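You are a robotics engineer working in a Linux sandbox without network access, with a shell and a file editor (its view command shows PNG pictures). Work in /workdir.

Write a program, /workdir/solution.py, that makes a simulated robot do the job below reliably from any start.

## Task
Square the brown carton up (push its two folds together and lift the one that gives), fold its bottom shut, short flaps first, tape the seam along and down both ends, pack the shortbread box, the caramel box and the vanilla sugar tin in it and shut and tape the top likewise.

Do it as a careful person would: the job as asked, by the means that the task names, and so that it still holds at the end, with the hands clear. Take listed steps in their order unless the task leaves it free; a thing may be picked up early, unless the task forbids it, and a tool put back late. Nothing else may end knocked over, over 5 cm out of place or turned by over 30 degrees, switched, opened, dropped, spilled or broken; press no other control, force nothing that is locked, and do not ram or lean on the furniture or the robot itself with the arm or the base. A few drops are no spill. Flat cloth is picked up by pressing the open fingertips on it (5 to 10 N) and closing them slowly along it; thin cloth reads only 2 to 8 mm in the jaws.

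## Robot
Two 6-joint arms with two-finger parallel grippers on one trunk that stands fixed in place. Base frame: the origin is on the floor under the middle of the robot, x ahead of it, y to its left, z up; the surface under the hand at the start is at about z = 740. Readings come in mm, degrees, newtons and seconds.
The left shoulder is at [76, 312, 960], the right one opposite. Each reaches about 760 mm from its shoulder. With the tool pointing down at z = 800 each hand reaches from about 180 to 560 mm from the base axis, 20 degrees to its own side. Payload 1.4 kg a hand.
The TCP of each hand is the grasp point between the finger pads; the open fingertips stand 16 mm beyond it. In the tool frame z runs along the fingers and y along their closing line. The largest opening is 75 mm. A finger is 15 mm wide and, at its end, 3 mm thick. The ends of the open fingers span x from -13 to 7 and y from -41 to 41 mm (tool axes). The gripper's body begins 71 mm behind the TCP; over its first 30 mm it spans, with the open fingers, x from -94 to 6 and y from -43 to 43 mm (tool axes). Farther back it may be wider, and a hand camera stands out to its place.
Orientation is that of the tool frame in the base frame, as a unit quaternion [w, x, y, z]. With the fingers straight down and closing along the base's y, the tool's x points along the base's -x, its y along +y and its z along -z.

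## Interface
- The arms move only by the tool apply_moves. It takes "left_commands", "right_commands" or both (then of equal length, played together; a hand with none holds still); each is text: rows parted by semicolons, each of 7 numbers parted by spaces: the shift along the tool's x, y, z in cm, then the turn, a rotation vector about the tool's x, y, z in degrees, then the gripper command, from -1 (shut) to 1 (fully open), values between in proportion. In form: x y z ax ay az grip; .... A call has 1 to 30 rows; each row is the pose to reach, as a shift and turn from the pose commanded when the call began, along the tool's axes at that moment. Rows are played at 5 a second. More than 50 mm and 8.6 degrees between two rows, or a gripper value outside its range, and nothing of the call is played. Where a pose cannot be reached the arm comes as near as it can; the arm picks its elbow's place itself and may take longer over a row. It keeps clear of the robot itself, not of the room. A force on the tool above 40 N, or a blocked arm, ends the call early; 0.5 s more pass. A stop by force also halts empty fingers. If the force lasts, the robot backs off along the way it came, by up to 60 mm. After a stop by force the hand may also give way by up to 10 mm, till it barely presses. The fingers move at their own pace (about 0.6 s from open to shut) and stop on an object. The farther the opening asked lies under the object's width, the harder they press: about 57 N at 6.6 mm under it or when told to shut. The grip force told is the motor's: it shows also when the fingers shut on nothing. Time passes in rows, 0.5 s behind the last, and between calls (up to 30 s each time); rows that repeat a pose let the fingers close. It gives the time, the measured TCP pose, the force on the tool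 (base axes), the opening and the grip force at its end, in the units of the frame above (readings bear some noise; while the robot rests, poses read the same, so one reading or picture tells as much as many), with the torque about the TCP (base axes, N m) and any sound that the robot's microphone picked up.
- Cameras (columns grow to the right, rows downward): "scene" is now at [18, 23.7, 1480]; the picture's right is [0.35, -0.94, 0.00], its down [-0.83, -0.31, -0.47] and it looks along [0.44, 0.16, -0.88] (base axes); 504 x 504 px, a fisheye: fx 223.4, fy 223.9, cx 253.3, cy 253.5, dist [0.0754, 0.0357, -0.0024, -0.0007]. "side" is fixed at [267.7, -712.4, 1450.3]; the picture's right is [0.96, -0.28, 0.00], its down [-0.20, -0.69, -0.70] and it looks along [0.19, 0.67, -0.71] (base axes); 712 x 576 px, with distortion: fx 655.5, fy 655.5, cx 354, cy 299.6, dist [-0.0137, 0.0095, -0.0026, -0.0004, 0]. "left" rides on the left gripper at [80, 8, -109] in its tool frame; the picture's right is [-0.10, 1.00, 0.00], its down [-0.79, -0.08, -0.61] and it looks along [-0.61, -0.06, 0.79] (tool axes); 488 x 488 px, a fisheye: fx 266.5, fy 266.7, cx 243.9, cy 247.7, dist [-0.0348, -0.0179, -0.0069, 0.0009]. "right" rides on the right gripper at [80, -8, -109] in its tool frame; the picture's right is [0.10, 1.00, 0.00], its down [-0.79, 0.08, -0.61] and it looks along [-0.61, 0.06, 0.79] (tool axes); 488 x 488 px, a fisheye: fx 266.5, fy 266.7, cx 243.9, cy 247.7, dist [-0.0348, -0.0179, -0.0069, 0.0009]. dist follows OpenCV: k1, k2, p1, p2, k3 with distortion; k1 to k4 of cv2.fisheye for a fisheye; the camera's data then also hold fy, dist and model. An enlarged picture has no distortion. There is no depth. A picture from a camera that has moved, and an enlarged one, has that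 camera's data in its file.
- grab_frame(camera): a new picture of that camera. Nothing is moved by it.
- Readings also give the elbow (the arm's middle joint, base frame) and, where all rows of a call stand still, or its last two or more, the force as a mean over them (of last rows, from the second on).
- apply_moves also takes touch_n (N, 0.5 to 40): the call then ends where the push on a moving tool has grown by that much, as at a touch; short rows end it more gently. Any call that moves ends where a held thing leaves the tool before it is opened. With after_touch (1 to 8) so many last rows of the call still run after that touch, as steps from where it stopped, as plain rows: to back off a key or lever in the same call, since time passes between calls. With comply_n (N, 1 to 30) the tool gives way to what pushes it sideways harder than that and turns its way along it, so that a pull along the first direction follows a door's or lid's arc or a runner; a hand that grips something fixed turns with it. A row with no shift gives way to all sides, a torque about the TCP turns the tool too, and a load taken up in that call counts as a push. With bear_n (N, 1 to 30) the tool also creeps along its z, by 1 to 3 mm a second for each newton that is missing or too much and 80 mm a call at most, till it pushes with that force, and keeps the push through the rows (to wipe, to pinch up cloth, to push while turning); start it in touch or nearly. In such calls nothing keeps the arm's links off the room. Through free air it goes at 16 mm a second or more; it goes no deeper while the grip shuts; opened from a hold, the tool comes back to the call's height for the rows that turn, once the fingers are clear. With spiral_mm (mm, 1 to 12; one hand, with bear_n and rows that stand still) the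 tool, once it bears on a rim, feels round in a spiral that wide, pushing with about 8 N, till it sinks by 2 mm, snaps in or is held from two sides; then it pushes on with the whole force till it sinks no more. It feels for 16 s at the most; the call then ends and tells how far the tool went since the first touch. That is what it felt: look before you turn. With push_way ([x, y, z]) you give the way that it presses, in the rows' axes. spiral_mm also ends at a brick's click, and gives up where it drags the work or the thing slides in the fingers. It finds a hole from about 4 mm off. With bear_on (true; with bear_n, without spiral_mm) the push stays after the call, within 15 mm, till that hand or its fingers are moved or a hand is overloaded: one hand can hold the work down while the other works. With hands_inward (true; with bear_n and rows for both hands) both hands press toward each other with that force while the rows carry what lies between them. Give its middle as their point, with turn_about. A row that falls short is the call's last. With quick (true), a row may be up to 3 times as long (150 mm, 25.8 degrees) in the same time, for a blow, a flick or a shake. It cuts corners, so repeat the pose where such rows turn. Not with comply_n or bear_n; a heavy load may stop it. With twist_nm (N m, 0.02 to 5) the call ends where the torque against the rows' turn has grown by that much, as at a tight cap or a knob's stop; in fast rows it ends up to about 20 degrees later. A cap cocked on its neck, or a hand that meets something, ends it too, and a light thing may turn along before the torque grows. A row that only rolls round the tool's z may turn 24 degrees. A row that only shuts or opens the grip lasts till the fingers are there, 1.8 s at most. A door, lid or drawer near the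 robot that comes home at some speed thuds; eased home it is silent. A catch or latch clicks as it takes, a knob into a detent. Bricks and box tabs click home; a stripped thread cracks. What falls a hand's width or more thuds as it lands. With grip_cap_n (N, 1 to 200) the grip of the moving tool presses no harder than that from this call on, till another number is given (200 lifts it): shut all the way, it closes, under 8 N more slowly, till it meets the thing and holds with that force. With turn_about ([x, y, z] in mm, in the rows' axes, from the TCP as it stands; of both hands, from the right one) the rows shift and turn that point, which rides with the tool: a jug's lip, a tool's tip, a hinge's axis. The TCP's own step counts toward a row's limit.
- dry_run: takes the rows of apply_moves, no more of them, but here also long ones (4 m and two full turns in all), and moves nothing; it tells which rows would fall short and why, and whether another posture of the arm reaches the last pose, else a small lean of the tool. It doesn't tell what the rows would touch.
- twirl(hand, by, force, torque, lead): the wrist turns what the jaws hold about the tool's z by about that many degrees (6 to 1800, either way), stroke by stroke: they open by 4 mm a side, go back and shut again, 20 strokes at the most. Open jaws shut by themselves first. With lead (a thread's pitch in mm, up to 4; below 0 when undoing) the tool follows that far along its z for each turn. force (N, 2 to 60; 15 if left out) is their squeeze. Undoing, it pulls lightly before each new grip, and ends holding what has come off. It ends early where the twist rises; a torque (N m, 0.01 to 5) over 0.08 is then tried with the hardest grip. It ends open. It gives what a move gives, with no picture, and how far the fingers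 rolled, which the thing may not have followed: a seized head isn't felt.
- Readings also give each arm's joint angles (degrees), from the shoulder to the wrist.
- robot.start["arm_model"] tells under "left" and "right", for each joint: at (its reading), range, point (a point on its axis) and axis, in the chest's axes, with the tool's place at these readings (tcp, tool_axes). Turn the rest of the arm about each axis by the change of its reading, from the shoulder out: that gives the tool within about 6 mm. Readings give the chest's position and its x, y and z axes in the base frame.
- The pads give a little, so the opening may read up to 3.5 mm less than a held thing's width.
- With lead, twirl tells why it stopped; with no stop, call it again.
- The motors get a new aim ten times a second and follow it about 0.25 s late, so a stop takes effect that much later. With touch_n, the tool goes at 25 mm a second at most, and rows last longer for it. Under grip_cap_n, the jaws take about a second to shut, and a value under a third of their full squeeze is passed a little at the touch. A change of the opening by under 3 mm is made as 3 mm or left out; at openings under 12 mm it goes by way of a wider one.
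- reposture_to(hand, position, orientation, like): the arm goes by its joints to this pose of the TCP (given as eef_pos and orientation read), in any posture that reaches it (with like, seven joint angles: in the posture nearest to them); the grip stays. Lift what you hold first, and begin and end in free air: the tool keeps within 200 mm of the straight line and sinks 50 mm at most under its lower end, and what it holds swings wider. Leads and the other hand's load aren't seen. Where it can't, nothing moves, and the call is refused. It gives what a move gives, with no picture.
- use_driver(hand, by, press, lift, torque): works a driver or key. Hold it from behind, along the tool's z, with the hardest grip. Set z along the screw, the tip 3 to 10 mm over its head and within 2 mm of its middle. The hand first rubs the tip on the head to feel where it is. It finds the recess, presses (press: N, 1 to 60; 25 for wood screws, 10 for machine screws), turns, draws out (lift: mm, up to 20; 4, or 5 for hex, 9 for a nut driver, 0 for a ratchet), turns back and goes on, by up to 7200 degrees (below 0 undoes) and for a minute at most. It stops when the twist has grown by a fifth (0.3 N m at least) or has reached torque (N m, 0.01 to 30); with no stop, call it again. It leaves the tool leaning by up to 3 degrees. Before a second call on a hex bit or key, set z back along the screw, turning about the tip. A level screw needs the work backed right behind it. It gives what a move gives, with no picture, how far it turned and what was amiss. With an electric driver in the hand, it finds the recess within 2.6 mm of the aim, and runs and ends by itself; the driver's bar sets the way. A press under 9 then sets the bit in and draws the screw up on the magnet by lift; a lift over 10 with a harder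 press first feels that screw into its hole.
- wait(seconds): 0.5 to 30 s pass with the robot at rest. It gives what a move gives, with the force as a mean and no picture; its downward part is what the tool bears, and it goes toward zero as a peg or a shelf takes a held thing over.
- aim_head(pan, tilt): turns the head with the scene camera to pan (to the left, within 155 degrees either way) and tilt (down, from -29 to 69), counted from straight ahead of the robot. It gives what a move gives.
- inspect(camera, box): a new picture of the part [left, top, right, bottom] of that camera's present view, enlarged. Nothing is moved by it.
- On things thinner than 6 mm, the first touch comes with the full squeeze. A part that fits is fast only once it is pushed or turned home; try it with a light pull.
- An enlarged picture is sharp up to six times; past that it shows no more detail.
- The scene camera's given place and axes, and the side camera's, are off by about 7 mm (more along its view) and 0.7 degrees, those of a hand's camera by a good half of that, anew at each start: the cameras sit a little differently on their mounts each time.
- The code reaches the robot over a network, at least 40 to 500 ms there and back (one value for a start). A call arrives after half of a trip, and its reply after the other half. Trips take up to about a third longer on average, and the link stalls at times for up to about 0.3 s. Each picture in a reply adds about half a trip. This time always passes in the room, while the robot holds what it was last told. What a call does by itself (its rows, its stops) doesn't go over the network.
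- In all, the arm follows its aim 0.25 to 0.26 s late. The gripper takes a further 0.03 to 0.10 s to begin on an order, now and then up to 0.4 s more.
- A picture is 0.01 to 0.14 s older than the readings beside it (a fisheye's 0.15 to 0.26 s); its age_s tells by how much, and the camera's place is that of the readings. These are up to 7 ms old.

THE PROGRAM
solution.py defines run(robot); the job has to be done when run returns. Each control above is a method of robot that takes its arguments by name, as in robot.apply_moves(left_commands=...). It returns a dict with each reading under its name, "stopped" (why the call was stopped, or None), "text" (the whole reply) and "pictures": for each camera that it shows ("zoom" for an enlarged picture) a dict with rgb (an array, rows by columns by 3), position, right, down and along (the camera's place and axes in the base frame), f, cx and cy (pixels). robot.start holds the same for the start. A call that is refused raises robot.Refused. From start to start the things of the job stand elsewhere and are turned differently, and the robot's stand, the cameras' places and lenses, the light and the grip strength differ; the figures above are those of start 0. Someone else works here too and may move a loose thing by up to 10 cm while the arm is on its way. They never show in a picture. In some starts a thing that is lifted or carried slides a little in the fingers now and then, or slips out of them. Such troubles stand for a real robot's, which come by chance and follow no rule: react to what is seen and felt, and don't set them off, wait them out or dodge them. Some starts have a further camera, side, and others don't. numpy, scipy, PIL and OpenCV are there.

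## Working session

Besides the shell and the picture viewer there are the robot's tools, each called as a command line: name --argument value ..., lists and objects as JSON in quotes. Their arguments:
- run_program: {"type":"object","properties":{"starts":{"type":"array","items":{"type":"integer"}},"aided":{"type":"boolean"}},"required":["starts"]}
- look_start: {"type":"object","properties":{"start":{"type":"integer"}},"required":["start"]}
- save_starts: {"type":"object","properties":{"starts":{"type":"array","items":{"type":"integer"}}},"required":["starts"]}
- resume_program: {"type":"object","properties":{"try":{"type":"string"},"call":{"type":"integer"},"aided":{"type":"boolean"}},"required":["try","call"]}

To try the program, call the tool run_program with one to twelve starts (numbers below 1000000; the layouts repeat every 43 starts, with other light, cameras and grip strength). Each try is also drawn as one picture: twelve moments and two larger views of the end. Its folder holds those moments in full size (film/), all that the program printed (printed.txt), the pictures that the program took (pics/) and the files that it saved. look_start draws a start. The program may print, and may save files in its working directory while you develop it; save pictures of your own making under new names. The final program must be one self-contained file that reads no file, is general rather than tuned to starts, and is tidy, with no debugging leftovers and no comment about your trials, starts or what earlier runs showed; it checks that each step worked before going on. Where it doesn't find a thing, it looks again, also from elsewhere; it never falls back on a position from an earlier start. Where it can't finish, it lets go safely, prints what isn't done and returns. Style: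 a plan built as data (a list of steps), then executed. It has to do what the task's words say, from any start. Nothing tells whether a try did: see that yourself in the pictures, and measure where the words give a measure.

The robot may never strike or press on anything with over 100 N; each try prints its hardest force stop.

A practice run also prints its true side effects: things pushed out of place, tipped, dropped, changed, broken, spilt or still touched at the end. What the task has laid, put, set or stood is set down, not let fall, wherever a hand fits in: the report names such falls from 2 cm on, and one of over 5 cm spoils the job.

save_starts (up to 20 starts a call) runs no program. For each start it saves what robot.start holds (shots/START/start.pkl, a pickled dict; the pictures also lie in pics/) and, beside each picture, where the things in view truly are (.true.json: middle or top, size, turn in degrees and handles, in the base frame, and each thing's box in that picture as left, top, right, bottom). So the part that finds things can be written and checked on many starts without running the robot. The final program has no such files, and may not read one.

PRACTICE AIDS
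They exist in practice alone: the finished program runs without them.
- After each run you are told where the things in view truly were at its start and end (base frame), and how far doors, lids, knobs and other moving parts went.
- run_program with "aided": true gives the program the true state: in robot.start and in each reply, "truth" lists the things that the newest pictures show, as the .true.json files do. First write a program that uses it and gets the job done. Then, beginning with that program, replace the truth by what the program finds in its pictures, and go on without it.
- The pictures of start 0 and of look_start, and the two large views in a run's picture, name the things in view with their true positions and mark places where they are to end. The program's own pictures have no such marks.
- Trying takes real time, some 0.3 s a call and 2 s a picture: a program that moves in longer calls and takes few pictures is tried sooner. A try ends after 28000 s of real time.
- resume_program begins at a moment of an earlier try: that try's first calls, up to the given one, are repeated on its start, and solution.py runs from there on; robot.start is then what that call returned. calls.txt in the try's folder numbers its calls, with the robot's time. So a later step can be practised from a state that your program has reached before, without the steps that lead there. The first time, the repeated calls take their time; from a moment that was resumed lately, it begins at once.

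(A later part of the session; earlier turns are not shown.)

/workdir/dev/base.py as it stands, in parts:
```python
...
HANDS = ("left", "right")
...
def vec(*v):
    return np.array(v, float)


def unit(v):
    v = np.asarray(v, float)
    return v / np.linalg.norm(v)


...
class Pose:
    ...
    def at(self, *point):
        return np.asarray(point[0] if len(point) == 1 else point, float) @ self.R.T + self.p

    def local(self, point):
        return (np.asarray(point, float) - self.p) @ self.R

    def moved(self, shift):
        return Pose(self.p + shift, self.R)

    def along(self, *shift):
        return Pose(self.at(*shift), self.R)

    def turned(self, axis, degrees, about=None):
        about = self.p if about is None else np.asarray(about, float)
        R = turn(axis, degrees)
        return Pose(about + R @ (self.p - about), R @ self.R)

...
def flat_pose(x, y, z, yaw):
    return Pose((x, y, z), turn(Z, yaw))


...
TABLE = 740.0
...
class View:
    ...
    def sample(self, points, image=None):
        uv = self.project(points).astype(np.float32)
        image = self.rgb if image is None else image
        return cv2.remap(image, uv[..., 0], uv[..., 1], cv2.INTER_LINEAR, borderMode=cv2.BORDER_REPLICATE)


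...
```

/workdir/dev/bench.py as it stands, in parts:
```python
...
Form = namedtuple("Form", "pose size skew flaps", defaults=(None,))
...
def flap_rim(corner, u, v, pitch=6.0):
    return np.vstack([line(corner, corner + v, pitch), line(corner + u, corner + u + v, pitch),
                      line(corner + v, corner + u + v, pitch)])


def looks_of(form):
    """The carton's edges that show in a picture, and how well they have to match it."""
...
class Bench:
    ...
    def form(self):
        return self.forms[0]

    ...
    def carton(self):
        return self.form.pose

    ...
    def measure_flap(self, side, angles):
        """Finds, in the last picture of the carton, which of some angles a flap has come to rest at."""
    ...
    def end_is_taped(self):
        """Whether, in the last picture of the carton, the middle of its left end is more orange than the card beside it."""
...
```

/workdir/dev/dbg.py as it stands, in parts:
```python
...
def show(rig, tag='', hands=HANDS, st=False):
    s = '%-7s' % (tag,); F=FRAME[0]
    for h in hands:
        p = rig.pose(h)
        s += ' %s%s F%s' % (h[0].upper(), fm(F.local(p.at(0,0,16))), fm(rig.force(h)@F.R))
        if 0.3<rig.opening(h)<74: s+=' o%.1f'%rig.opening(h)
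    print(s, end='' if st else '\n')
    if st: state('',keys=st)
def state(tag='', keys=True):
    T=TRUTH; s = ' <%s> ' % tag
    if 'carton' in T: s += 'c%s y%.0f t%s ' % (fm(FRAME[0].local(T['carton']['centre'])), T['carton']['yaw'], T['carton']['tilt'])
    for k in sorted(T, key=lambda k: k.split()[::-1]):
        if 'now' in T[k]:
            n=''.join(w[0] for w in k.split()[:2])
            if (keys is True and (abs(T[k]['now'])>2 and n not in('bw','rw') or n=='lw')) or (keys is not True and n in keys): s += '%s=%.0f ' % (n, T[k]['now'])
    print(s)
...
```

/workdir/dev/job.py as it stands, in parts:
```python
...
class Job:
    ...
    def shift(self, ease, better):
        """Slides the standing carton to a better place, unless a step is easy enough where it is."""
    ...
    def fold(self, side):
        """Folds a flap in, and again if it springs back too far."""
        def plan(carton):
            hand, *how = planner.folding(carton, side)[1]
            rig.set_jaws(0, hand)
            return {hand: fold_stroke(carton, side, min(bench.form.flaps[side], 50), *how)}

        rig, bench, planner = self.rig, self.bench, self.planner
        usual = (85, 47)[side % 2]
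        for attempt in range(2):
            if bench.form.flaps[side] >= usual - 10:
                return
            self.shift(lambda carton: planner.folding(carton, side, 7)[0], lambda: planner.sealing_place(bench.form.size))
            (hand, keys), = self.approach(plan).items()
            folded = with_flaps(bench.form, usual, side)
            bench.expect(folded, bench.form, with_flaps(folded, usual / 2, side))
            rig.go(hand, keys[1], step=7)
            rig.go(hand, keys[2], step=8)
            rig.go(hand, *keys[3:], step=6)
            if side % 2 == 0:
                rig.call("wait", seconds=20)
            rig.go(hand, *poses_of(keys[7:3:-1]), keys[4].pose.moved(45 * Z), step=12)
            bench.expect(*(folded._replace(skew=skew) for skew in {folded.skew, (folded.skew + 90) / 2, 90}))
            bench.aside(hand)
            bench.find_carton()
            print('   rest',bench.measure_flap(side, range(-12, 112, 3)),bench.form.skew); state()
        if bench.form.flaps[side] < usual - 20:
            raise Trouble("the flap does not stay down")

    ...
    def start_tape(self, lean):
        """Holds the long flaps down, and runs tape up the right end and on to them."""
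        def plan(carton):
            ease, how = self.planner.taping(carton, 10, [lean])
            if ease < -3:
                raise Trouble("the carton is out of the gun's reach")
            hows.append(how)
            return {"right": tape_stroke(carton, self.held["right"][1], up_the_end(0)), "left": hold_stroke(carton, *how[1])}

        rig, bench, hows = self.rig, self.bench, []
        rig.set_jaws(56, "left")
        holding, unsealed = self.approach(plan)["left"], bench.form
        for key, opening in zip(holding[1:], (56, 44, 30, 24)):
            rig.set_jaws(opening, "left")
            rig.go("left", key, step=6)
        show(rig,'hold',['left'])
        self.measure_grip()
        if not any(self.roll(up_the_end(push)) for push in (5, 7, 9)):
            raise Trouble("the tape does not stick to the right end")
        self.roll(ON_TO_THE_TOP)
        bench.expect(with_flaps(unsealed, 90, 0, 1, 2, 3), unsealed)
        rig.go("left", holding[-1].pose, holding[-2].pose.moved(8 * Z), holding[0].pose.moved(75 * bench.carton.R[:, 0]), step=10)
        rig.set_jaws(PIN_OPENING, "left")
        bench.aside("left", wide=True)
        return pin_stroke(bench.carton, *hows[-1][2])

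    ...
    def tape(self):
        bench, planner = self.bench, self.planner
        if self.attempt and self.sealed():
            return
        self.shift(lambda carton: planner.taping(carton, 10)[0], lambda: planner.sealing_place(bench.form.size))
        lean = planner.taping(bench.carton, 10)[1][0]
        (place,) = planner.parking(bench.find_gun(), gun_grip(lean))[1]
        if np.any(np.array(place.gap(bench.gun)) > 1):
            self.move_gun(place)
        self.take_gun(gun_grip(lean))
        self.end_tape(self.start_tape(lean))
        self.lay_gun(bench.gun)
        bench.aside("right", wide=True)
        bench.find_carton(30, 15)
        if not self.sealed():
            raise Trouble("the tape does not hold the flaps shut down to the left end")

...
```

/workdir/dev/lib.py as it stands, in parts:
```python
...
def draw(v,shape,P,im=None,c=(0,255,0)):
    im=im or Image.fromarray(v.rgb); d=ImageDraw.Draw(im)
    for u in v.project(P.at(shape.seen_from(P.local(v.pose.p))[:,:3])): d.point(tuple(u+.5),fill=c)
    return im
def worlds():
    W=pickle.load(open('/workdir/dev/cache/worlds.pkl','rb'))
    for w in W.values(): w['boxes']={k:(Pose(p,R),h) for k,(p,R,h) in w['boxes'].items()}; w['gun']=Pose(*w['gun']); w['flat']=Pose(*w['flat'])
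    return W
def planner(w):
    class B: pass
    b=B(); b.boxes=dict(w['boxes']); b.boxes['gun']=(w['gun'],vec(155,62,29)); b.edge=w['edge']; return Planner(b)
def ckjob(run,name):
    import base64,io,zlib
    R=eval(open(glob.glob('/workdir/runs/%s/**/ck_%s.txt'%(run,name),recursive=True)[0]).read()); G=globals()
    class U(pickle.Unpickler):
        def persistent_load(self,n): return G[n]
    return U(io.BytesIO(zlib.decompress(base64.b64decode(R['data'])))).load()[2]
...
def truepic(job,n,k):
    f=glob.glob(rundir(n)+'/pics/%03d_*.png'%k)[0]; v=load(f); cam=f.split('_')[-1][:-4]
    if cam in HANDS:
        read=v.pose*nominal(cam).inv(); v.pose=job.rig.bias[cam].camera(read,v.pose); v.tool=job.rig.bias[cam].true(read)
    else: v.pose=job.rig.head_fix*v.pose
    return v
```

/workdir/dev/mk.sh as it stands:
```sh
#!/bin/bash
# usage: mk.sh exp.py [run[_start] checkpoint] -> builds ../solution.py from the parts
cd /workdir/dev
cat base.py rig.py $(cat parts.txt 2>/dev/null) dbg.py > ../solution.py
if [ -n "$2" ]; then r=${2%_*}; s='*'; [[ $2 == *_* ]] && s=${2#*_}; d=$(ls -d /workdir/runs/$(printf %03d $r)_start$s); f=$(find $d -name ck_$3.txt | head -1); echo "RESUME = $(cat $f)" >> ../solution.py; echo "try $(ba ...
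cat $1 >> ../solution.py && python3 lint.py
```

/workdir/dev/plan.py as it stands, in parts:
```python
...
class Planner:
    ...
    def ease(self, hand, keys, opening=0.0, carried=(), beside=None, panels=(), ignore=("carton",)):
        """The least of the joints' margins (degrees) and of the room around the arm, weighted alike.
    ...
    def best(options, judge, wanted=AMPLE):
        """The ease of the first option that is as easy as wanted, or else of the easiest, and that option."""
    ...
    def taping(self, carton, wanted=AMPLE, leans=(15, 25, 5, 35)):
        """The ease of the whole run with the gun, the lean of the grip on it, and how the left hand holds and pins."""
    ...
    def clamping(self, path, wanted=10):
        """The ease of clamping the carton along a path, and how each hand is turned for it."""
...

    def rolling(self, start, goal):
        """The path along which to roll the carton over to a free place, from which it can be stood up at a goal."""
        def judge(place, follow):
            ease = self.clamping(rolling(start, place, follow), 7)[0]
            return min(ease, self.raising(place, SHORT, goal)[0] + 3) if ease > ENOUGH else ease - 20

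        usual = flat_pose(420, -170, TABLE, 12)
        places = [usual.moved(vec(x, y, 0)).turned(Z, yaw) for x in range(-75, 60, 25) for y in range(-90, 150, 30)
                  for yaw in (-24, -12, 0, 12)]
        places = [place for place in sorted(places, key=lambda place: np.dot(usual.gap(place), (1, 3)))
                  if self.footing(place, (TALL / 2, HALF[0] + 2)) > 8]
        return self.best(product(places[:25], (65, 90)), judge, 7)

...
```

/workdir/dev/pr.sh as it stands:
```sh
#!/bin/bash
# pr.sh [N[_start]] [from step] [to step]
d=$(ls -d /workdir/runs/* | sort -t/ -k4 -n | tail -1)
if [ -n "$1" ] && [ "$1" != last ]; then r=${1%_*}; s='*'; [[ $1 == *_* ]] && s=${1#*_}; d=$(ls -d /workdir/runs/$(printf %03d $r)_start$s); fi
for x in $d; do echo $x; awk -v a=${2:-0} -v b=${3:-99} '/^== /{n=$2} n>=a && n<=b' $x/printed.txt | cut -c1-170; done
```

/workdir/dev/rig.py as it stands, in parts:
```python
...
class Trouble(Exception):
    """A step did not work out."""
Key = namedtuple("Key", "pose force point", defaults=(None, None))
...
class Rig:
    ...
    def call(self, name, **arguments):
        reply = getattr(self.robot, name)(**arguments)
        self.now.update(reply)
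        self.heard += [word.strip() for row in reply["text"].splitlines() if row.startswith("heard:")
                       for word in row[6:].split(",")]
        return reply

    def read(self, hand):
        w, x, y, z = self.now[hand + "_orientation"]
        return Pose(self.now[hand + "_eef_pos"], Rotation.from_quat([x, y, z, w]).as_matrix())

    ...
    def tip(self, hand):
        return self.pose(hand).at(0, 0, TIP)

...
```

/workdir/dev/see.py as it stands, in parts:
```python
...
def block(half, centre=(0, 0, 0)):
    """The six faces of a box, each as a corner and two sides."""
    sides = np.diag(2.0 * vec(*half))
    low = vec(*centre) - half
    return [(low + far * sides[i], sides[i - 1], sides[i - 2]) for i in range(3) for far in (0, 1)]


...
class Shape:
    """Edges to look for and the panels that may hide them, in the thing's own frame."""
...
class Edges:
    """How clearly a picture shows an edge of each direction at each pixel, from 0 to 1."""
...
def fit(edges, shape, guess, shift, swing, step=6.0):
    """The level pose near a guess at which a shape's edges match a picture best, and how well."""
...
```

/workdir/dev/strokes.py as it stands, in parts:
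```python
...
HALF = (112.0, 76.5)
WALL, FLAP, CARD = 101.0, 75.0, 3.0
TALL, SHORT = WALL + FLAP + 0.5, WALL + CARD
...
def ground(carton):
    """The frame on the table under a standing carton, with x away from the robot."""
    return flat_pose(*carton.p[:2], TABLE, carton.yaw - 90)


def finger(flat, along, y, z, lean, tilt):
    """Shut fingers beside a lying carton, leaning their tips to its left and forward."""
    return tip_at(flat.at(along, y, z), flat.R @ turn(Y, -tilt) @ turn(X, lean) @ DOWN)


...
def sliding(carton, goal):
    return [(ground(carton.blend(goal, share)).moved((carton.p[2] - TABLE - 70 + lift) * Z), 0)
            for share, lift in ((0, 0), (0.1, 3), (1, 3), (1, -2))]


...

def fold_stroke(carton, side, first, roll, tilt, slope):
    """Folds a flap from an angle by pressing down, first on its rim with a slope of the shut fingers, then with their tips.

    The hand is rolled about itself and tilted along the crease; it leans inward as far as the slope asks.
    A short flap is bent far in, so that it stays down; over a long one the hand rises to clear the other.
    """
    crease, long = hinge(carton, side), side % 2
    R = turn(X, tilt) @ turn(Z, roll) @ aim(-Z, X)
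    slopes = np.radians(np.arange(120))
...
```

```bash
cd /workdir/dev; python3 - <<'EOF'
s=open('job.py').read()
s=s.replace("usual = (85, 47)[side % 2]","usual, most = ((85, 112), (52, 68))[side % 2]")
s=s.replace("""            if side % 2 == 0:
                rig.call("wait", seconds=20)
""","""            rig.call("wait", seconds=25)
""")
s=s.replace("print('   rest',bench.measure_flap(side, range(-12, 112, 3)),bench.form.skew); state()","bench.measure_flap(side, range(-12, most, 3))\n            print('   rest',bench.form.flaps,bench.form.skew); state()")
s=s.replace("""        show(rig,'hold',['left'])
""","""        show(rig,'hold',['left']); state()
        if not -6 < bench.carton.local(rig.tip("left"))[2] < 25:
            raise Trouble("the left hand does not hold the long flaps down")
""")
s=s.replace("""        self.shift(lambda carton: planner.taping(carton, 10)[0], lambda""","""        for side in (1, 3):
            self.fold(side)
        self.shift(lambda carton: planner.taping(carton, 10)[0], lambda""")
open('job.py','w').write(s)
EOF
cat bench.py; echo 'def run(robot): drive(robot,9)' > e.py; ./mk.sh e.py 108 9
```

```text
# ---------------------------------------------------------------- the bench

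SURVEY_POSTURES = ((-4, 16, 107, 75, 40, -28), (-12, 5, 135, 25, 36, 48), (17, -26, 146, -3, 41, 58),
                   (20, -17, 149, 7, 90, 78), (54, 22, 107, 48, 144, 19), (45, 38, 75, 65, 113, -9),
                   (54, 51, 49, 62, 95, 40), (56, -26, 98, 78, 99, 16), (31, -1, 123, 19, 129, -31),
                   (67, 11, 118, 48, 114, -94))

Form = namedtuple("Form", "pose size skew flaps", defaults=(None,))
Form.__doc__ = "How the carton is: lying, with its length, or standing, with its rim's height and its flaps' angles."


def with_flaps(form, angle, *sides):
    return form._replace(flaps=tuple(angle if side in sides else form.flaps[side] for side in range(4)))


def panels_of(form):
    return carton_panels(form.flaps, form.size, form.skew) if form.flaps else tube_panels(form.skew, form.size)


def flap_rim(corner, u, v, pitch=6.0):
    return np.vstack([line(corner, corner + v, pitch), line(corner + u, corner + u + v, pitch),
                      line(corner + v, corner + u + v, pitch)])


def looks_of(form):
    """The carton's edges that show in a picture, and how well they have to match it."""
    panels = panels_of(form)
    if not form.flaps:
        return (FLAT_CARTON, 0.35) if form.skew < 10 else (Shape(panels), 0.38)
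    lines = [flap_rim(*flap) for flap in panels[4:]]
    for (corner, u, v), angle in zip(panels, form.flaps):
        lines += [line(corner, corner + v), line(corner + v, corner + u + v)] + [line(corner, corner + u)] * (angle > 25)
    return Shape(panels, np.vstack(lines)), 0.26


class Bench:
    """What is known of the table and the things on it, and the looks that keep it up to date."""

    def __init__(self, rig):
        self.rig, self.boxes = rig, rig.boxes
        self.edge, self.edges, self.gun = None, None, None
        self.forms, self.fallen = [], set()

    @property
    def form(self):
        return self.forms[0]

    @property
    def carton(self):
        return self.form.pose

    def aside(self, *hands, wide=False):
        """Takes hands out of the head's view."""
        for hand in hands:
            s = SIGN[hand]
            self.rig.travel(hand, Pose((200, 560 * s, 1000), turn(Z, 60 * s) @ DOWN) if wide
                            else Pose((290, 390 * s, 1000), DOWN))

    def calibrate(self):
        """Finds, from pictures of the table by all cameras, how the arms and cameras differ from their readings."""
        rig = self.rig
        rig.adopt(rig.bias, Pose())
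        self.boxes.update(low=(Pose((450, 0, 780)), vec(300, 700, 40)), high=(Pose((720, 0, 890)), vec(220, 700, 150)))
        rig.set_jaws(75, *HANDS)
        self.aside(*HANDS, wide=True)
        rig.call("aim_head", pan=0, tilt=58)
        rig.look()
        views = [rig.look(vec(450, y, TABLE), radius) for y, radius in ((-120, 340), (270, 350), (-480, 385))]
        shots = []
        for hand in HANDS:
            for q in SURVEY_POSTURES:
                rig.travel(hand, rig.bias[hand].true(tool_at(hand, q)))
                view = rig.snapshot(hand)
                shots.append((hand, rig.read(hand), view))
            self.aside(hand, wide=True)
        rig.adopt(*calibrate(views, shots))

    def survey(self):
        """Finds the table's edge, the leaflet, the goods and the gun with their boards, and the flat carton."""
        self.aside(*HANDS, wide=True)
        view = self.rig.look()
        self.edge = table_edge(view)
        score, foot, lean = find_leaflet(Edges(view))
        if score < 0.5:
            raise Trouble("the leaflet was not found")
        sheet = vec(22, LEAFLET_WIDTH / 2, LEAFLET_HEIGHT / 2)
        self.boxes["leaflet"] = (foot * Pose(R=turn(Y, lean))).along(20, 0, sheet[2]), sheet
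        middle = [self.find_goods(name) for name in GOODS][1]
        for name, size, load in (("goods board", GOODS_BOARD, middle), ("gun board", GUN_BOARD, self.find_gun(view))):
            guess = flat_pose(*load.p[:2], TABLE + size[2] / 2, load.yaw)
            self.boxes[name] = self.find(name, [(Shape(block(size / 2)[-1:]), 0.4, guess)], 30, 12)[0], size / 2
        self.expect(Form(flat_pose(415, -75, TABLE, -5), TALL + FLAP, 2))
        self.find_carton(140, 35)
        for name in ("low", "high"):
            self.boxes.pop(name, None)

    def find(self, name, candidates, shift, swing, hand=None):
        """The pose and the number of the best of some shapes, each given with the match it needs and a guess.

        The first look is the head's, or that of a hand over the thing. The next ones go farther afield.
        """
        points = np.vstack([guess.at(shape.wire[:, :3]) for shape, _, guess in candidates])
        middle = (points.min(0) + points.max(0)) / 2
        size = np.linalg.norm(points - middle, axis=1).max()
        for attempt in range(3):
            if attempt:
                self.aside(*HANDS, wide=True)
                shift, swing = max(shift, 125), max(swing, 35)
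            if hand and not attempt:
                view = self.rig.glance(hand)
            else:
                view = self.rig.look(middle, size + 0.6 * shift) if attempt < 2 else self.look_over(middle)
            self.edges = Edges(view)
            fits = [fit(self.edges, shape, guess, shift, swing, 5 + shift / 45) for shape, _, guess in candidates]
            spare = [score - needed for (score, _), (_, needed, _) in zip(fits, candidates)]
            if max(spare) > 0:
                return fits[np.argmax(spare)][1], np.argmax(spare)
        raise Trouble("the %s was not found" % name)

    def look_over(self, point):
        """A picture of a place by the camera of the nearer hand."""
        hand = "left" if point[1] > 0 else "right"
        out = unit((point - arm_base(hand)) * (1, 1, 0))
        reach = np.clip((point - arm_base(hand)) @ out - 160, 230, 380)
        self.rig.travel(hand, Pose(arm_base(hand) + reach * out + 40 * Z, aim(-Z, -out)))
        view = self.rig.glance(hand)
        self.aside(hand, wide=True)
        return view

    def level_at(self, point, board):
        """The height at which a thing rests: on its board, across the board's edge or on the table."""
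        if board not in self.boxes:
            return BOARD_TOP
        frame, half = self.boxes[board]
        return np.interp(np.max(np.abs(frame.local(point)[:2]) - half[:2]), (-10, 30), (BOARD_TOP, TABLE))

    def find_goods(self, name):
        """Finds one of the goods by its colour and edges; one that has fallen may lie on any face."""
        (size, colour), upright = GOODS[name], Pose(R=turn(Y, 90))
        ways = [(size / 2, Pose()), (size[[0, 2, 1]] / 2, Pose()), (size / 2, upright)][:3 if name in self.fallen else 1]
        for attempt in range(3):
            if attempt:
                self.aside(*HANDS, wide=True)
            last = self.boxes[name][0].p if name in self.boxes else vec(500, 200, TABLE)
            view = self.rig.look() if attempt < 2 else self.look_over(last)
            guess = spot(view, colour, BOARD_TOP + 0.7 * size[2])
            edges = Edges(self.rig.look(guess, 90) if attempt < 2 else view)
            fits = []
            for half, way in ways:
                extent = np.abs(way.R @ half)
                start = flat_pose(*guess[:2], self.level_at(guess, "goods board") + extent[2], 0)
                score, pose = fit(edges, Shape(block(extent)), start, extent[2] - 6, 90, 5)
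                fits.append((score * (top_share(edges.view, pose, extent, colour) > 0.2), pose * way, half))
            score, pose, half = max(fits, key=lambda found: found[0])
            print('  goods',name[:5],[round(f[0],2) for f in fits],fm([*pose.p,pose.yaw]),fm([*TRUTH[name]['centre'],TRUTH[name]['yaw']]) if name in TRUTH else '')
            if score > 0.28:
                self.boxes[name] = pose, half
                return pose
        raise Trouble("the %s was not found" % name)

    def refind_goods(self, name, hand):
        """A closer look at one of the goods from a hand over it; the head looks for it if it is gone."""
        pose, half = self.boxes[name]
        level = flat_pose(*pose.p, Pose(R=aim(Z, cross(pose.R[:, 1], Z))).yaw)
        way, view = level.inv() * pose, self.rig.glance(hand)
        extent = np.abs(way.R @ half)
        score, level = fit(Edges(view), Shape(block(extent)), level, 16, 10, 4)
        print('   refind %.2f top %.2f'%(score,top_share(view, level, extent, GOODS[name][1])), fm([*level.p[:2],level.yaw]), fm([*TRUTH[name]['centre'],TRUTH[name]['yaw']]) if name in TRUTH else '')
        if score < 0.3 or top_share(view, level, extent, GOODS[name][1]) < 0.2:
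            raise Trouble("the %s is not where it was" % name)
        self.boxes[name] = level * way, half
        return level * way

    def in_carton(self, name):
        """Whether the right hand, from over the open carton, sees one of the goods in it."""
        inside = self.carton.at(level_grid((-90, 90), (-65, 65), 55 - SHORT, 3))
        s = share(self.rig.glance("right"), inside, GOODS[name][1]); print('   inside %.2f'%s)
        return s > 0.04

    def note_gun(self, pose):
        self.gun, self.boxes["gun"] = pose, (pose, vec(155, 62, 29))
        return pose

    def find_gun(self, view=None, hand=None):
        """The gun, by its colour in a whole picture, or else near where it was."""
        guess, shift, swing = self.gun, 20, 15
        if view:
            x, y, _ = spot(view, RED, 795)
            guess = flat_pose(x, y, self.level_at(vec(x, y, 0), "gun board") + GUN_LEVEL, 0)
            shift, swing = 120, 180 if "gun" in self.fallen else 40
        return self.note_gun(self.find("tape gun", [(GUN, 0.45, guess)], shift, swing, hand)[0])

    def expect(self, *forms):
        """Notes the forms that the carton may have by now, the likeliest first."""
        corners = np.array([corner + a * u + b * v for corner, u, v in panels_of(forms[0]) for a in (0, 1) for b in (0, 1)])
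        low, high = corners.min(0), corners.max(0)
        self.forms, self.boxes["carton"] = forms, (forms[0].pose.along(*(low + high) / 2), (high - low) / 2)

    def find_carton(self, shift=20, swing=10):
        """Finds the carton, and which of the expected forms it has."""
        pose, best = self.find("carton", [(*looks_of(form), form.pose) for form in self.forms], shift, swing)
        self.expect(self.forms[best]._replace(pose=pose))
        return pose

    def measure_flap(self, side, angles):
        """Finds, in the last picture of the carton, which of some angles a flap has come to rest at."""
        def score(angle):
            panels = panels_of(with_flaps(self.form, angle, side))
            wire = flap_rim(*panels[4 + side], 4)
            wire = wire[unhidden(wire[:, :3], self.carton.local(self.edges.view.pose.p), panels)]
            return self.edges.at(self.carton.at(wire[:, :3]), wire[:, 3:] @ self.carton.R.T, 1.5) if len(wire) else 0.0

        self.expect(with_flaps(self.form, max(angles, key=score), side))
        return self.form.flaps[side]

    def end_is_taped(self):
        """Whether, in the last picture of the carton, the middle of its left end is more orange than the card beside it."""
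        def orange(y):
            points = self.carton.at([[(HALF[0] + 2, y + dy, z) for dy in (-6, 0, 6)] for z in (-28, -34, -40)])
            red, _, blue = np.median(self.edges.view.sample(points), axis=(0, 1)) + 10
            return math.log(red / blue)

        print('   orange',[round(orange(y),2) for y in (-52,0,52)])
        return orange(0) > min(orange(-52), orange(52)) + 0.25
try 108_start0 call 180
built
```

resume_program --try "108_start0" --call 180 --aided true

```text
start 0: the program ran to its end; ended at 773 s after 93 calls; force stops 0; side effects: none; picture: runs/109_start0/film.png
truly, at the start (base frame, mm): brown carton middle [430.0, -99.0, 742.0], turned -92.0 degrees; shortbread box middle [607.0, 149.0, 769.0], turned 58.0 degrees; brown carton inside top [385.0, -97.0, 818.0], turned -92.0 degrees; caramel box middle [517.0, 203.0, 766.0], turned 62.0 degrees; vanilla sugar tin middle [431.0, 266.0, 768.0], turned 66.0 degrees; brown carton front bottom flap middle [341.0, -95.0, 742.0], turned to 0.0 degrees (shut 90.0, open 0.0); brown carton left bottom flap middle [346.0, -60.0, 748.0], turned to 0.0 degrees (shut 90.0, open 0.0); brown carton back bottom flap middle [334.0, -245.0, 751.0], turned to 0.0 degrees (shut 90.0, open 0.0); brown carton left wall middle [431.0, -64.0, 748.0], turned to 2.0 degrees (shut 90.0, open 0.0); brown carton right bottom flap middle [337.0, -280.0, 744.0], turned to -0.0 degrees (shut 90.0, open 0.0); brown carton back wall middle [423.0, -249.0, 751.0], turned to 178.0 degrees (shut 90.0, open 0.0); brown carton right wall middle [421.0, -284.0, 744.0], turned to 2.0 degrees (shut 90.0, open 0.0); brown carton left top flap middle [516.0, -67.0, 748.0], turned to 0.0 degrees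 (shut 90.0, open 0.0); brown carton front top flap middle [518.0, -103.0, 742.0], turned to 0.0 degrees (shut 90.0, open 0.0); brown carton back top flap middle [512.0, -252.0, 751.0], turned to 0.0 degrees (shut 90.0, open 0.0); brown carton right top flap middle [506.0, -287.0, 744.0], turned to -0.0 degrees (shut 90.0, open 0.0)
truly, at the end (base frame, mm): brown carton middle [444.0, -193.0, 866.0], turned -35.0 degrees; shortbread box middle [607.0, 149.0, 769.0], turned 58.0 degrees; brown carton inside top [489.0, -131.0, 911.0], turned -35.0 degrees; caramel box middle [517.0, 203.0, 766.0], turned 62.0 degrees; vanilla sugar tin middle [431.0, 266.0, 768.0], turned 66.0 degrees; red tape gun middle [457.0, -568.0, 778.0], turned 23.0 degrees; tape board middle [497.0, -571.0, 744.0], turned -102.0 degrees
truly, parts that move: brown carton front bottom flap turns from 90 (shut) to 0 (open) degrees: 0 at the start, -1.3 to 90.3 on the way, 90.2 at the end; brown carton left bottom flap turns from 90 (shut) to 0 (open) degrees: 0 at the start, 0 to 90 on the way, 89.9 at the end; brown carton back bottom flap turns from 90 (shut) to 0 (open) degrees: 0 at the start, -12.9 to 90.3 on the way, 90.2 at the end; brown carton left wall turns from 90 (shut) to 0 (open) degrees: 2 at the start, 2 to 89.4 on the way, 89.4 at the end; brown carton right bottom flap turns from 90 (shut) to 0 (open) degrees: -0 at the start, -0 to 90 on the way, 89.9 at the end; brown carton back wall turns from 90 (shut) to 0 (open) degrees: 178 at the start, 90.6 to 178 on the way, 90.6 at the end; brown carton right wall turns from 90 (shut) to 0 (open) degrees: 2 at the start, 2 to 89.4 on the way, 89.4 at the end; brown carton left top flap turns from 90 (shut) to 0 (open) degrees: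 0 at the start, 0 to 0 on the way, -0 at the end
r roller(129 -4 5) slant 39 F(0 1 -3)
   roll (123, -8, 38, -7, 0) r roller(106 14 -4) slant 35 F(6 1 -5)
   roll (123, -58, 38, -7, 1) r roller(104 18 -58) slant 35 F(7 1 -3)
   ! 226 heard: snap
   roll (123, -58, 57, -5, 0) s roller(111 3 -52) slant 54 F(5 2 -5)
   roll (160, 40, 55, 0, 0)  roller(157 -1 39) slant 55 F(-1 2 -5)
    grip 0.65 moved (9 5)
  see carton (490 -129 144) sc 0.26 sk88  err (-0.1 1.8 -0.2)
TROUBLE the tape does not hold the flaps shut down to the left end @ ['tape']
 <> c(444 -193 866) y-35 t90 bb=90 fb=90 lb=90 rb=90 lw=89 
  see carton (490 -130 144) sc 0.29 sk88  err (0.5 1.2 -0.2)
== 9 tape the bottom along and down both ends [1] call 246 t 689 cpu 30
   orange [0.6, 1.38, 0.61]
== 10 roll it on to its side [0] call 246 t 689 cpu 30
  plan packing_place [465.0 -150.0 844.0 | x -0.64 0.77 0.00]
  plan rolling ('-70', ([420.0 -170.0 740.0 | x 0.98 0.21 0.00], 65))
  plan clamping ('-50', {'right': (0, 45, 45)})
TROUBLE the carton's ends are out of reach @ ['lay_down', 'clamp', 'approach', 'plan']
 <> c(444 -193 866) y-35 t90 bb=90 fb=90 lb=90 rb=90 lw=89 
  see carton (492 -131 145) sc 0.28 sk88  err (2.4 -0.4 0.3)
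== 10 roll it on to its side [1] call 253 t 710 cpu 42
  plan packing_place [465.0 -150.0 844.0 | x -0.64 0.77 0.00]
  plan rolling ('-70', ([420.0 -170.0 740.0 | x 0.98 0.21 0.00], 65))
  plan clamping ('-50', {'right': (0, 45, 45)})
TROUBLE the carton's ends are out of reach @ ['lay_down', 'clamp', 'approach', 'plan']
 <> c(444 -193 866) y-35 t90 bb=90 fb=90 lb=90 rb=90 lw=89 
  see carton (493 -132 145) sc 0.28 sk88  err (3.1 -1.0 0.5)
== 10 roll it on to its side [2] call 260 t 732 cpu 53
  plan packing_place [465.0 -150.0 844.0 | x -0.64 0.77 0.00]
  plan rolling ('-70', ([420.0 -170.0 740.0 | x 0.98 0.21 0.00], 65))
  plan clamping ('-50', {'right': (0, 45, 45)})
TROUBLE the carton's ends are out of reach @ ['lay_down', 'clamp', 'approach', 'plan']
 <> c(444 -193 866) y-35 t90 bb=90 fb=90 lb=90 rb=90 lw=89 
  see carton (494 -132 145) sc 0.27 sk88  err (3.7 -0.6 0.3)
== 10 roll it on to its side [3] call 266 t 751 cpu 64
  plan packing_place [465.0 -150.0 844.0 | x -0.64 0.77 0.00]
  plan rolling ('-70', ([420.0 -170.0 740.0 | x 0.98 0.21 0.00], 65))
  plan clamping ('-50', {'right': (0, 45, 45)})
TROUBLE the carton's ends are out of reach @ ['lay_down', 'clamp', 'approach', 'plan']
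 <> c(444 -193 866) y-35 t90 bb=90 fb=90 lb=90 rb=90 lw=89 
  see carton (494 -132 145) sc 0.27 sk88  err (3.7 -0.6 0.6)
GAVE UP
```

```bash
cd /workdir/dev; ./pr.sh 109 9 9 | head -34; ls ../runs/109_start0/pics | tr '\n' ' '; cat sheet.py
```

```text
/workdir/runs/109_start0
== 9 tape the bottom along and down both ends [0] call 180 t 500 cpu 0
  plan taping ('11', (15, (50, 0), (0, 60, -55)))
  plan taping ('11', (15, (50, 0), (0, 60, -55)))
  see tape gun (486 -566 -6) sc 0.73  err (0.5 1.4 0.4)
  plan parking ('10', ([462.5 -564.9 778.0 | x 0.92 0.40 0.00],))
  see tape gun (492 -568 -7) sc 0.58  err (5.9 -1.3 0.1)
    grip 0.18 moved (9 8)
  see tape gun (457 -567 24) sc 0.65  err (-0.9 0.0 0.2)
  plan taping ('11', (15, (50, 0), (0, 60, -55)))
  see carton (465 -140 132) sc 0.31 sk88  err (3.5 -1.2 0.6)
hold    L(406 -76 918) F(-1 0 15) o24.6
 <> c(404 -188 866) y-48 t90 bb=90 fb=90 lb=90 rb=90 lw=89 
    grip 0.68 moved (3 1)
   roll (-123, -5, 105, 5, 0) r roller(-119 4 -12) slant 107 F(-5 -0 -5)
   roll (-55, 16, 80, 1, 7) rrr roller(-54 -2 20) slant 80 F(-2 -1 4)
    grip 0.67 moved (5 0)
   roll (95, 16, 38, 1, 7) rrrrrrrr roller(97 -1 14) slant 39 F(-1 1 2)
    grip 0.73 moved (0 0)
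   roll (123, 6, 38, 0, 2) r roller(129 -4 5) slant 39 F(0 1 -3)
   roll (123, -8, 38, -7, 0) r roller(106 14 -4) slant 35 F(6 1 -5)
   roll (123, -58, 38, -7, 1) r roller(104 18 -58) slant 35 F(7 1 -3)
   ! 226 heard: snap
   roll (123, -58, 57, -5, 0) s roller(111 3 -52) slant 54 F(5 2 -5)
   roll (160, 40, 55, 0, 0)  roller(157 -1 39) slant 55 F(-1 2 -5)
    grip 0.65 moved (9 5)
  see carton (490 -129 144) sc 0.26 sk88  err (-0.1 1.8 -0.2)
TROUBLE the tape does not hold the flaps shut down to the left end @ ['tape']
 <> c(444 -193 866) y-35 t90 bb=90 fb=90 lb=90 rb=90 lw=89 
  see carton (490 -130 144) sc 0.29 sk88  err (0.5 1.2 -0.2)
== 9 tape the bottom along and down both ends [1] call 246 t 689 cpu 30
   orange [0.6, 1.38, 0.61]
221_zoom.json 221_zoom.png 222_zoom.json 222_zoom.png 225_right.json 225_right.png 232_right.json 232_right.png 239_right.json 239_right.png 246_zoom.json 246_zoom.png 252_right.json 252_right.png 260_right.json 260_right.png 267_right.json 267_right.png 279_right.json 279_right.png 285_zoom.json 285_zoom.png 293_zoom.json 293_zoom.png 300_zoom.json 300_zoom.png 308_zoom.json 308_zoom.png 314_zoom.json 314_zoom.png 322_zoom.json 322_zoom.png #!/usr/bin/env python3
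"""sheet.py [run|last] [first] [count] [cols] [width] : contact sheet of a run's pictures -> /tmp/a.png ; prints printed.txt with -p"""
import sys,glob,os
from PIL import Image, ImageDraw
a=sys.argv[1:]
run=sorted(glob.glob('/workdir/runs/*'),key=lambda p:int(os.path.basename(p).split('_')[0]))[-1] if not a or a[0]=='last' else glob.glob('/workdir/runs/%03d_start%s'%(int(a[0].split('_')[0]),(a[0].split('_')+['*'])[1]))[0]
files=[f for f in sorted(glob.glob(run+'/pics/*.png')) if not os.path.basename(f).startswith('000_')]
files=[f for f in files if not os.environ.get('Z') or 'zoom' in f]
sel=a[1] if len(a)>1 else ':'
if ':' in sel:
    lo,hi=sel.split(':'); files=files[int(lo) if lo else None:int(hi) if hi else None]
else:
    files=[f for n in sel.split(',') for f in files if int(os.path.basename(f).split('_')[0])==int(n)]
cols=int(a[2]) if len(a)>2 else 3
w=int(a[3]) if len(a)>3 else 520
ims=[Image.open(f).convert('RGB') for f in files]
h=max(int(w*i.height/i.width) for i in ims)
W=Image.new('RGB',(w*min(cols,len(ims)),h*((len(ims)+cols-1)//cols)))
for k,(f,i) in enumerate(zip(files,ims)):
    i=i.resize((w,int(w*i.height/i.width)),Image.LANCZOS); ImageDraw.Draw(i).text((3,3),os.path.basename(f),fill=(255,255,0))
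    W.paste(i,(w*(k%cols),h*(k//cols)))
W.save('/tmp/a.png'); print(run,len(ims),W.size)
```

```bash
cd /workdir/dev; ./sheet.py 109 246,285,293,279 4 450; ls -la --time-style=full-iso ../runs/10[4-9]*/printed.txt | awk '{print $7,$9}'
```

```text
/workdir/runs/109_start0 4 (1800, 450)
22:36:39.162364512 ../runs/104_start0/printed.txt
22:43:07.198794463 ../runs/105_start2/printed.txt
22:57:36.520437061 ../runs/106_start2/printed.txt
23:16:57.046480102 ../runs/107_start0/printed.txt
23:22:19.734495528 ../runs/108_start0/printed.txt
23:34:45.086531161 ../runs/109_start0/printed.txt
```

View /tmp/a.png

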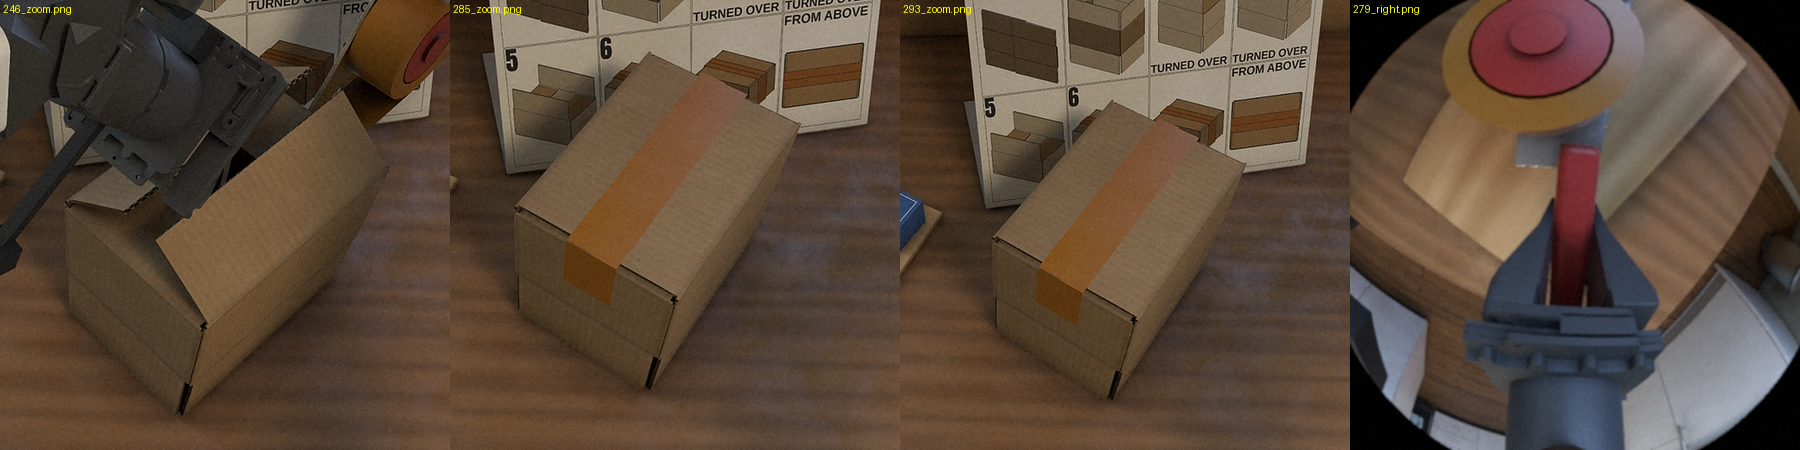

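```bash
cd /workdir/dev; cat see.py | sed -n 1,130p; cat > t.py <<'EOF'
from lib import *
job=ckjob('109_start0','10')
T=flat_pose(490,-130.5,TABLE+TALL,144.5)
def closed(size):
    h=vec(HALF[0]+1.5,HALF[1]+1.5,(size+3)/2)
    return Shape([np.array(p)+np.array([[0,0,3-h[2]],[0,0,0],[0,0,0]]) for p in block(h)])
for k in (285,293,300):
    v=truepic(job,109,k); E=Edges(v)
    for name,sh in (('old',looks_of(Form(T,TALL,88,(90,)*4))[0]),('open',looks_of(Form(T,TALL,88,(88,54,88,54)))[0]),('block',closed(TALL))):
        s,P=fit(E,sh,T.moved(vec(-25,-10,0)).turned(Z,-12),30,15,5.6)
        s2,P2=fit(E,sh,T.moved(vec(-90,60,0)),20,10,5.6)
        print(k,name,'%.2f'%s,np.round(P.p-T.p,1),'%.1f'%(P.yaw-T.yaw),'false %.2f'%s2)
v=truepic(job,109,285); draw(v,closed(TALL),T).save('/tmp/a.png')
EOF
python3 t.py
```

```text
# ---------------------------------------------------------------- fitting shapes to pictures

def outline(corner, u, v, pitch=6.0):
    """Points along a rectangle's rim, each with its direction."""
    return np.vstack([line(corner, corner + u, pitch), line(corner + v, corner + u + v, pitch),
                      line(corner, corner + v, pitch), line(corner + u, corner + u + v, pitch)])


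def line(a, b, pitch=6.0):
    a, b = vec(*a), vec(*b)
    n = max(2, int(np.linalg.norm(b - a) / pitch))
    return np.hstack([a + (np.arange(n)[:, None] + 0.5) / n * (b - a), np.tile(unit(b - a), (n, 1))])


def ring(centre, radius, pitch=5.0):
    t = np.arange(0, 2 * math.pi, pitch / radius)
    spokes = np.column_stack([np.cos(t), np.sin(t), 0 * t])
    return np.hstack([vec(*centre) + radius * spokes, np.cross(Z, spokes)])


def block(half, centre=(0, 0, 0)):
    """The six faces of a box, each as a corner and two sides."""
    sides = np.diag(2.0 * vec(*half))
    low = vec(*centre) - half
    return [(low + far * sides[i], sides[i - 1], sides[i - 2]) for i in range(3) for far in (0, 1)]


def unhidden(points, eye, panels):
    """Which points an eye sees past opaque rectangles."""
    seen = np.ones(len(points), bool)
    for corner, u, v in panels:
        normal = unit(np.cross(u, v))
        own, far = (points - corner) @ normal, (eye - corner) @ normal
        hit = points + (eye - points) * (own / (own - far + 1e-9))[:, None] - corner
        a, b = hit @ u / (u @ u), hit @ v / (v @ v)
        seen &= ~((own * far < 0) & (np.abs(own) > 0.5) & (a > 0) & (a < 1) & (b > 0) & (b < 1))
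    return seen


class Shape:
    """Edges to look for and the panels that may hide them, in the thing's own frame."""

    def __init__(self, panels=(), wire=None):
        self.panels = list(panels)
        wire = np.vstack([outline(*panel) for panel in self.panels]) if wire is None else wire
        self.wire = wire[np.unique(np.round(wire[:, :3] / 2), axis=0, return_index=True)[1]]

    def seen_from(self, eye):
        return self.wire[unhidden(self.wire[:, :3], eye, self.panels)]


def placed(panels, frame):
    return [(frame.at(corner), frame.R @ u, frame.R @ v) for corner, u, v in panels]


class Edges:
    """How clearly a picture shows an edge of each direction at each pixel, from 0 to 1."""

    BINS = 16

    def __init__(self, view):
        self.view = view
        r, g, b = cv2.split(np.log(view.rgb.astype(np.float32) + 10))
        layers = [cv2.GaussianBlur((r + g + b) / 3, (0, 0), 0.9)]
        layers += [cv2.GaussianBlur(c, (0, 0), 1.2) for c in (1.5 * (r - g), 0.8 * (g - b))]
        du, dv = (np.stack([cv2.Sobel(c, cv2.CV_32F, *d) for c in layers]) for d in ((1, 0), (0, 1)))
        along = [np.linalg.norm(du * math.cos(t) + dv * math.sin(t), axis=0)
                 for t in np.arange(self.BINS) * math.pi / self.BINS]
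        grain = np.median(along[0])
        self.sharp = []
        for k in range(self.BINS):
            edge = np.maximum(along[k - self.BINS // 2] - along[k] - 0.5 * grain, 0)
            edge = np.maximum(edge - 0.7 * cv2.GaussianBlur(edge, (0, 0), 3), 0)
            self.sharp.append(edge / (edge + 2.5 * grain))
        self.maps = {0: np.array(self.sharp)}

    def spread(self, pixels):
        if pixels not in self.maps:
            disc = cv2.getStructuringElement(cv2.MORPH_ELLIPSE, (2 * pixels + 1,) * 2)
            self.maps[pixels] = np.array([cv2.GaussianBlur(cv2.dilate(cv2.blur(m, (2, 2)), disc), (0, 0), pixels / 2)
                                          for m in self.sharp])
        return self.maps[pixels]

    def at(self, points, directions, slack=0.0):
        """The mean strength of the edges at those points that can be seen, or within a slack of them."""
        view = self.view
        uv = view.project(points)
        d = view.project(points + directions) - uv
        bins = np.round(np.arctan2(d[..., 1], d[..., 0]) * self.BINS / math.pi) % self.BINS
        pixels = int(round(slack * view.f[0] / np.linalg.norm(points.reshape(-1, 3).mean(0) - view.pose.p)))
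        strength = ndimage.map_coordinates(self.spread(pixels), [bins, uv[..., 1], uv[..., 0]], order=int(pixels < 2))
        clear = ndimage.map_coordinates(view.clear, [uv[..., 1], uv[..., 0]], order=0)
        return np.sum(strength * clear, -1) / np.maximum(np.sum(clear, -1), 0.4 * clear.shape[-1] + 1e-9)

    def score(self, wire, frames, slack=0.0):
        """The same for a wire that is put at each row of x, y, z and yaw."""
        scores = []
        for part in np.array_split(frames, 1 + len(frames) * len(wire) // 300000):
            R = Rotation.from_rotvec(np.radians(part[:, 3:]) * Z).as_matrix().transpose(0, 2, 1)
            scores.append(self.at(wire[:, :3] @ R + part[:, None, :3], wire[:, 3:] @ R, slack))
        return np.concatenate(scores)


def lattice(shift, shift_step, swing, swing_step):
    steps = [np.arange(-int(span / step + 0.5), int(span / step + 0.5) + 1) * step
             for span, step in ((shift, shift_step), (shift, shift_step), (0, 1), (swing, swing_step))]
    return np.stack(np.meshgrid(*steps), -1).reshape(-1, 4)


def fit(edges, shape, guess, shift, swing, step=6.0):
    """The level pose near a guess at which a shape's edges match a picture best, and how well."""
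    def wire_at(row):
        return shape.seen_from(flat_pose(*row).local(edges.view.pose.p))

    per_mm = math.degrees(1 / np.percentile(np.linalg.norm(shape.wire[:, :2], axis=1), 80))
    rows = vec(*guess.p, guess.yaw) + lattice(shift, step, swing, step * per_mm)
    wire = wire_at(vec(*guess.p, guess.yaw))
    scores = edges.score(wire[::1 + len(wire) // 90], rows, 0.6 * step)
    results = []
    while len(results) < 6 and scores.max() > 0:
        row = rows[scores.argmax()]
        scores[np.max(np.abs(rows - row) / (1, 1, 1, per_mm), axis=1) < 2.1 * step] = 0
        for fine in (step / 2, step / 4, 0.6):
            near = row + lattice(2 * fine, fine, 2 * fine * per_mm, fine * per_mm)
            found = edges.score(wire_at(row), near, 0.6 * fine * (fine > 2))
            row = near[found.argmax()]
        results.append((found.max(), flat_pose(*row)))
    return max(results, key=lambda result: result[0], default=(0.0, guess))
285 old 0.27 [0.2 1.2 0. ] -0.2 false 0.10
285 open 0.23 [0.2 1.2 0. ] -0.2 false 0.12
285 block 0.37 [ 1.  -0.2  0. ] 0.2 false 0.18
293 old 0.27 [0.2 1.2 0. ] -0.2 false 0.10
293 open 0.22 [0.2 1.2 0. ] -0.2 false 0.11
293 block 0.38 [ 1.6 -0.2  0. ] 0.2 false 0.19
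300 old 0.26 [1.4 0.6 0. ] -0.2 false 0.10
300 open 0.24 [ 6.4 -3.   0. ] 0.2 false 0.12
300 block 0.37 [ 2.8 -1.4  0. ] -0.0 false 0.19
```

```bash
cd /workdir/dev; python3 - <<'EOF'
s=open('bench.py').read()
s=s.replace('''    lines = [flap_rim(*flap) for flap in panels[4:]]
''','''    if is_shut(form):
        return Shape(block(vec(*HALF, form.size / 2) + CARD / 2, (0, 0, (CARD - form.size) / 2))), 0.27
    lines = [flap_rim(*flap) for flap in panels[4:]]
''')
s=s.replace('''def panels_of(form):''','''def is_shut(form):
    return bool(form.flaps) and min(form.flaps) >= 90


def panels_of(form):''')
a=s.index("    def end_is_taped(")
s=s[:a]+'''    def is_taped(self):
        """Whether, in the last picture, the carton is shut, with tape on the seam and down the left end: more orange than the card."""
        def orange(places, y):
            points = self.carton.at([[(x, y + dy, z) for dy in (-6, 0, 6)] for x, z in places])
            red, _, blue = np.median(self.edges.view.sample(points), axis=(0, 1)) + 10
            return math.log(red / blue)

        patches = [(x, CARD) for x in (40, 60, 80)], [(HALF[0] + 2, z) for z in (-28, -34, -40)]
        print('   orange',[[round(orange(p,y),2) for y in (-52,0,52)] for p in patches])
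        return is_shut(self.form) and all(orange(patch, 0) > min(orange(patch, -52), orange(patch, 52)) + 0.25 for patch in patches)
'''
open('bench.py','w').write(s)

s=open('strokes.py').read()
s=s.replace('''def fold_stroke(''','''def tow_stroke(carton, goal, heading, tilt):
    """Presses on the near long flap with both open fingertips and slides the carton to a goal."""
    way = unit(goal.p - carton.p)
    return [Key(finger(flat_pose(*pose.at(0, 25, 0), pose.yaw - 90 + heading), 0, 0, z, 0, tilt), push * (0.25 * pull * way - Z))
            for pose, z, push, pull in ((carton, 80, 0, 0), (carton, 45, 0, 0), (carton, 4, 12, 0), (goal, 4, 12, 1),
                                        (goal, 4, 8, 0), (goal, 45, 0, 0), (goal, 80, 0, 0))]


def fold_stroke(''')
open('strokes.py','w').write(s)

s=open('plan.py').read()
s=s.replace('''    def rolling(self''','''    def towing(self, carton, goal):
        """The hand that best slides the carton by its top, and the heading and tilt of its fingers."""
        options = product(HANDS[::-1], (0, -25, 25), (25, 40, 10, 55))
        return self.best(options, lambda hand, *how: self.ease(hand, tow_stroke(carton, goal, *how), 70), 7)

    def rolling(self''')
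open('plan.py','w').write(s)
EOF
cat > t.py <<'EOF'
from lib import *
w=worlds()[0]; P=planner(w); pk=flat_pose(465,-150,844,130)
for h in (100,115,130,140):
  for x in (390,420,450,480):
    out=[]
    for y in (-220,-170,-120):
        c=flat_pose(x,y,TABLE+TALL,h); P.bench.boxes['carton']=(c.along(0,0,-TALL/2),vec(114,78,TALL/2+2))
        place=flat_pose(420,-170,TABLE,12)
        e=max(P.clamping(rolling(ground(c),place,f),7)[0] for f in (65,))
        out.append('%3.0f/%3.0f/%3.0f'%(e,P.clamping(sliding(c,c),7)[0],P.towing(c,flat_pose(420,-170,TABLE+TALL,120))[0]))
    print(h,x,' | '.join(out))
EOF
time python3 t.py
```

```text
100 390   9/  8/ 15 |   9/ 15/ 15 |   9/ 15/ 15/workdir/dev/base.py:24: RuntimeWarning: invalid value encountered in divide
  return v / np.linalg.norm(v)
numpy/linalg/_linalg.py:2431: RuntimeWarning: invalid value encountered in det
  r = _umath_linalg.det(a, signature=signature)
Traceback (most recent call last):
  File "/workdir/dev/t.py", line 10, in <module>
    out.append('%3.0f/%3.0f/%3.0f'%(e,P.clamping(sliding(c,c),7)[0],P.towing(c,flat_pose(420,-170,TABLE+TALL,120))[0]))
                                                                    ~~~~~~~~^^^^^^^^^^^^^^^^^^^^^^^^^^^^^^^^^^^^^^
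  File "plan.py", line 242, in towing
    return self.best(options, lambda hand, *how: self.ease(hand, tow_stroke(carton, goal, *how), 70), 7)
           ~~~~~~~~~^^^^^^^^^^^^^^^^^^^^^^^^^^^^^^^^^^^^^^^^^^^^^^^^^^^^^^^^^^^^^^^^^^^^^^^^^^^^^^^^^^^^
  File "plan.py", line 61, in best
    best = max(best, (judge(*option), option), key=lambda pair: pair[0])
                      ~~~~~^^^^^^^^^
  File "plan.py", line 242, in <lambda>
    return self.best(options, lambda hand, *how: self.ease(hand, tow_stroke(carton, goal, *how), 70), 7)
                                                 ~~~~~~~~~^^^^^^^^^^^^^^^^^^^^^^^^^^^^^^^^^^^^^^^^^^
  File "plan.py", line 41, in ease
    least = min(least, *(margin(hand, aim_of(hand, key)) + 4 for key in keys))
  File "plan.py", line 41, in <genexpr>
    least = min(least, *(margin(hand, aim_of(hand, key)) + 4 for key in keys))
                                      ~~~~~~^^^^^^^^^^^
  File "rig.py", line 25, in aim_of
    return pressing(hand, key.pose, key.force, key.pose.at(0, 0, TIP) if key.point is None else key.point, lead)
  File "/workdir/dev/base.py", line 185, in pressing
    return tool_at(hand, q + give * lead / max(lead, pose.gap(tool_at(hand, q + give))[0]))
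                                                     ~~~~~~~~^^^^^^^^^^^^^^^^^^^^^^^^^
  File "/workdir/dev/base.py", line 98, in gap
    return np.linalg.norm(other.p - self.p), np.linalg.norm(rotvec(other.R @ self.R.T))
                                                            ~~~~~~^^^^^^^^^^^^^^^^^^^^
  File "/workdir/dev/base.py", line 44, in rotvec
    return np.degrees(Rotation.from_matrix(matrix).as_rotvec())
                      ~~~~~~~~~~~~~~~~~~~~^^^^^^^^
  File "scipy/spatial/transform/_rotation.pyx", line 1159, in scipy.spatial.transform._rotation.Rotation.from_matrix
numpy.linalg.LinAlgError: SVD did not converge

real	0m0.585s
user	0m0.716s
sys	0m0.055s
```

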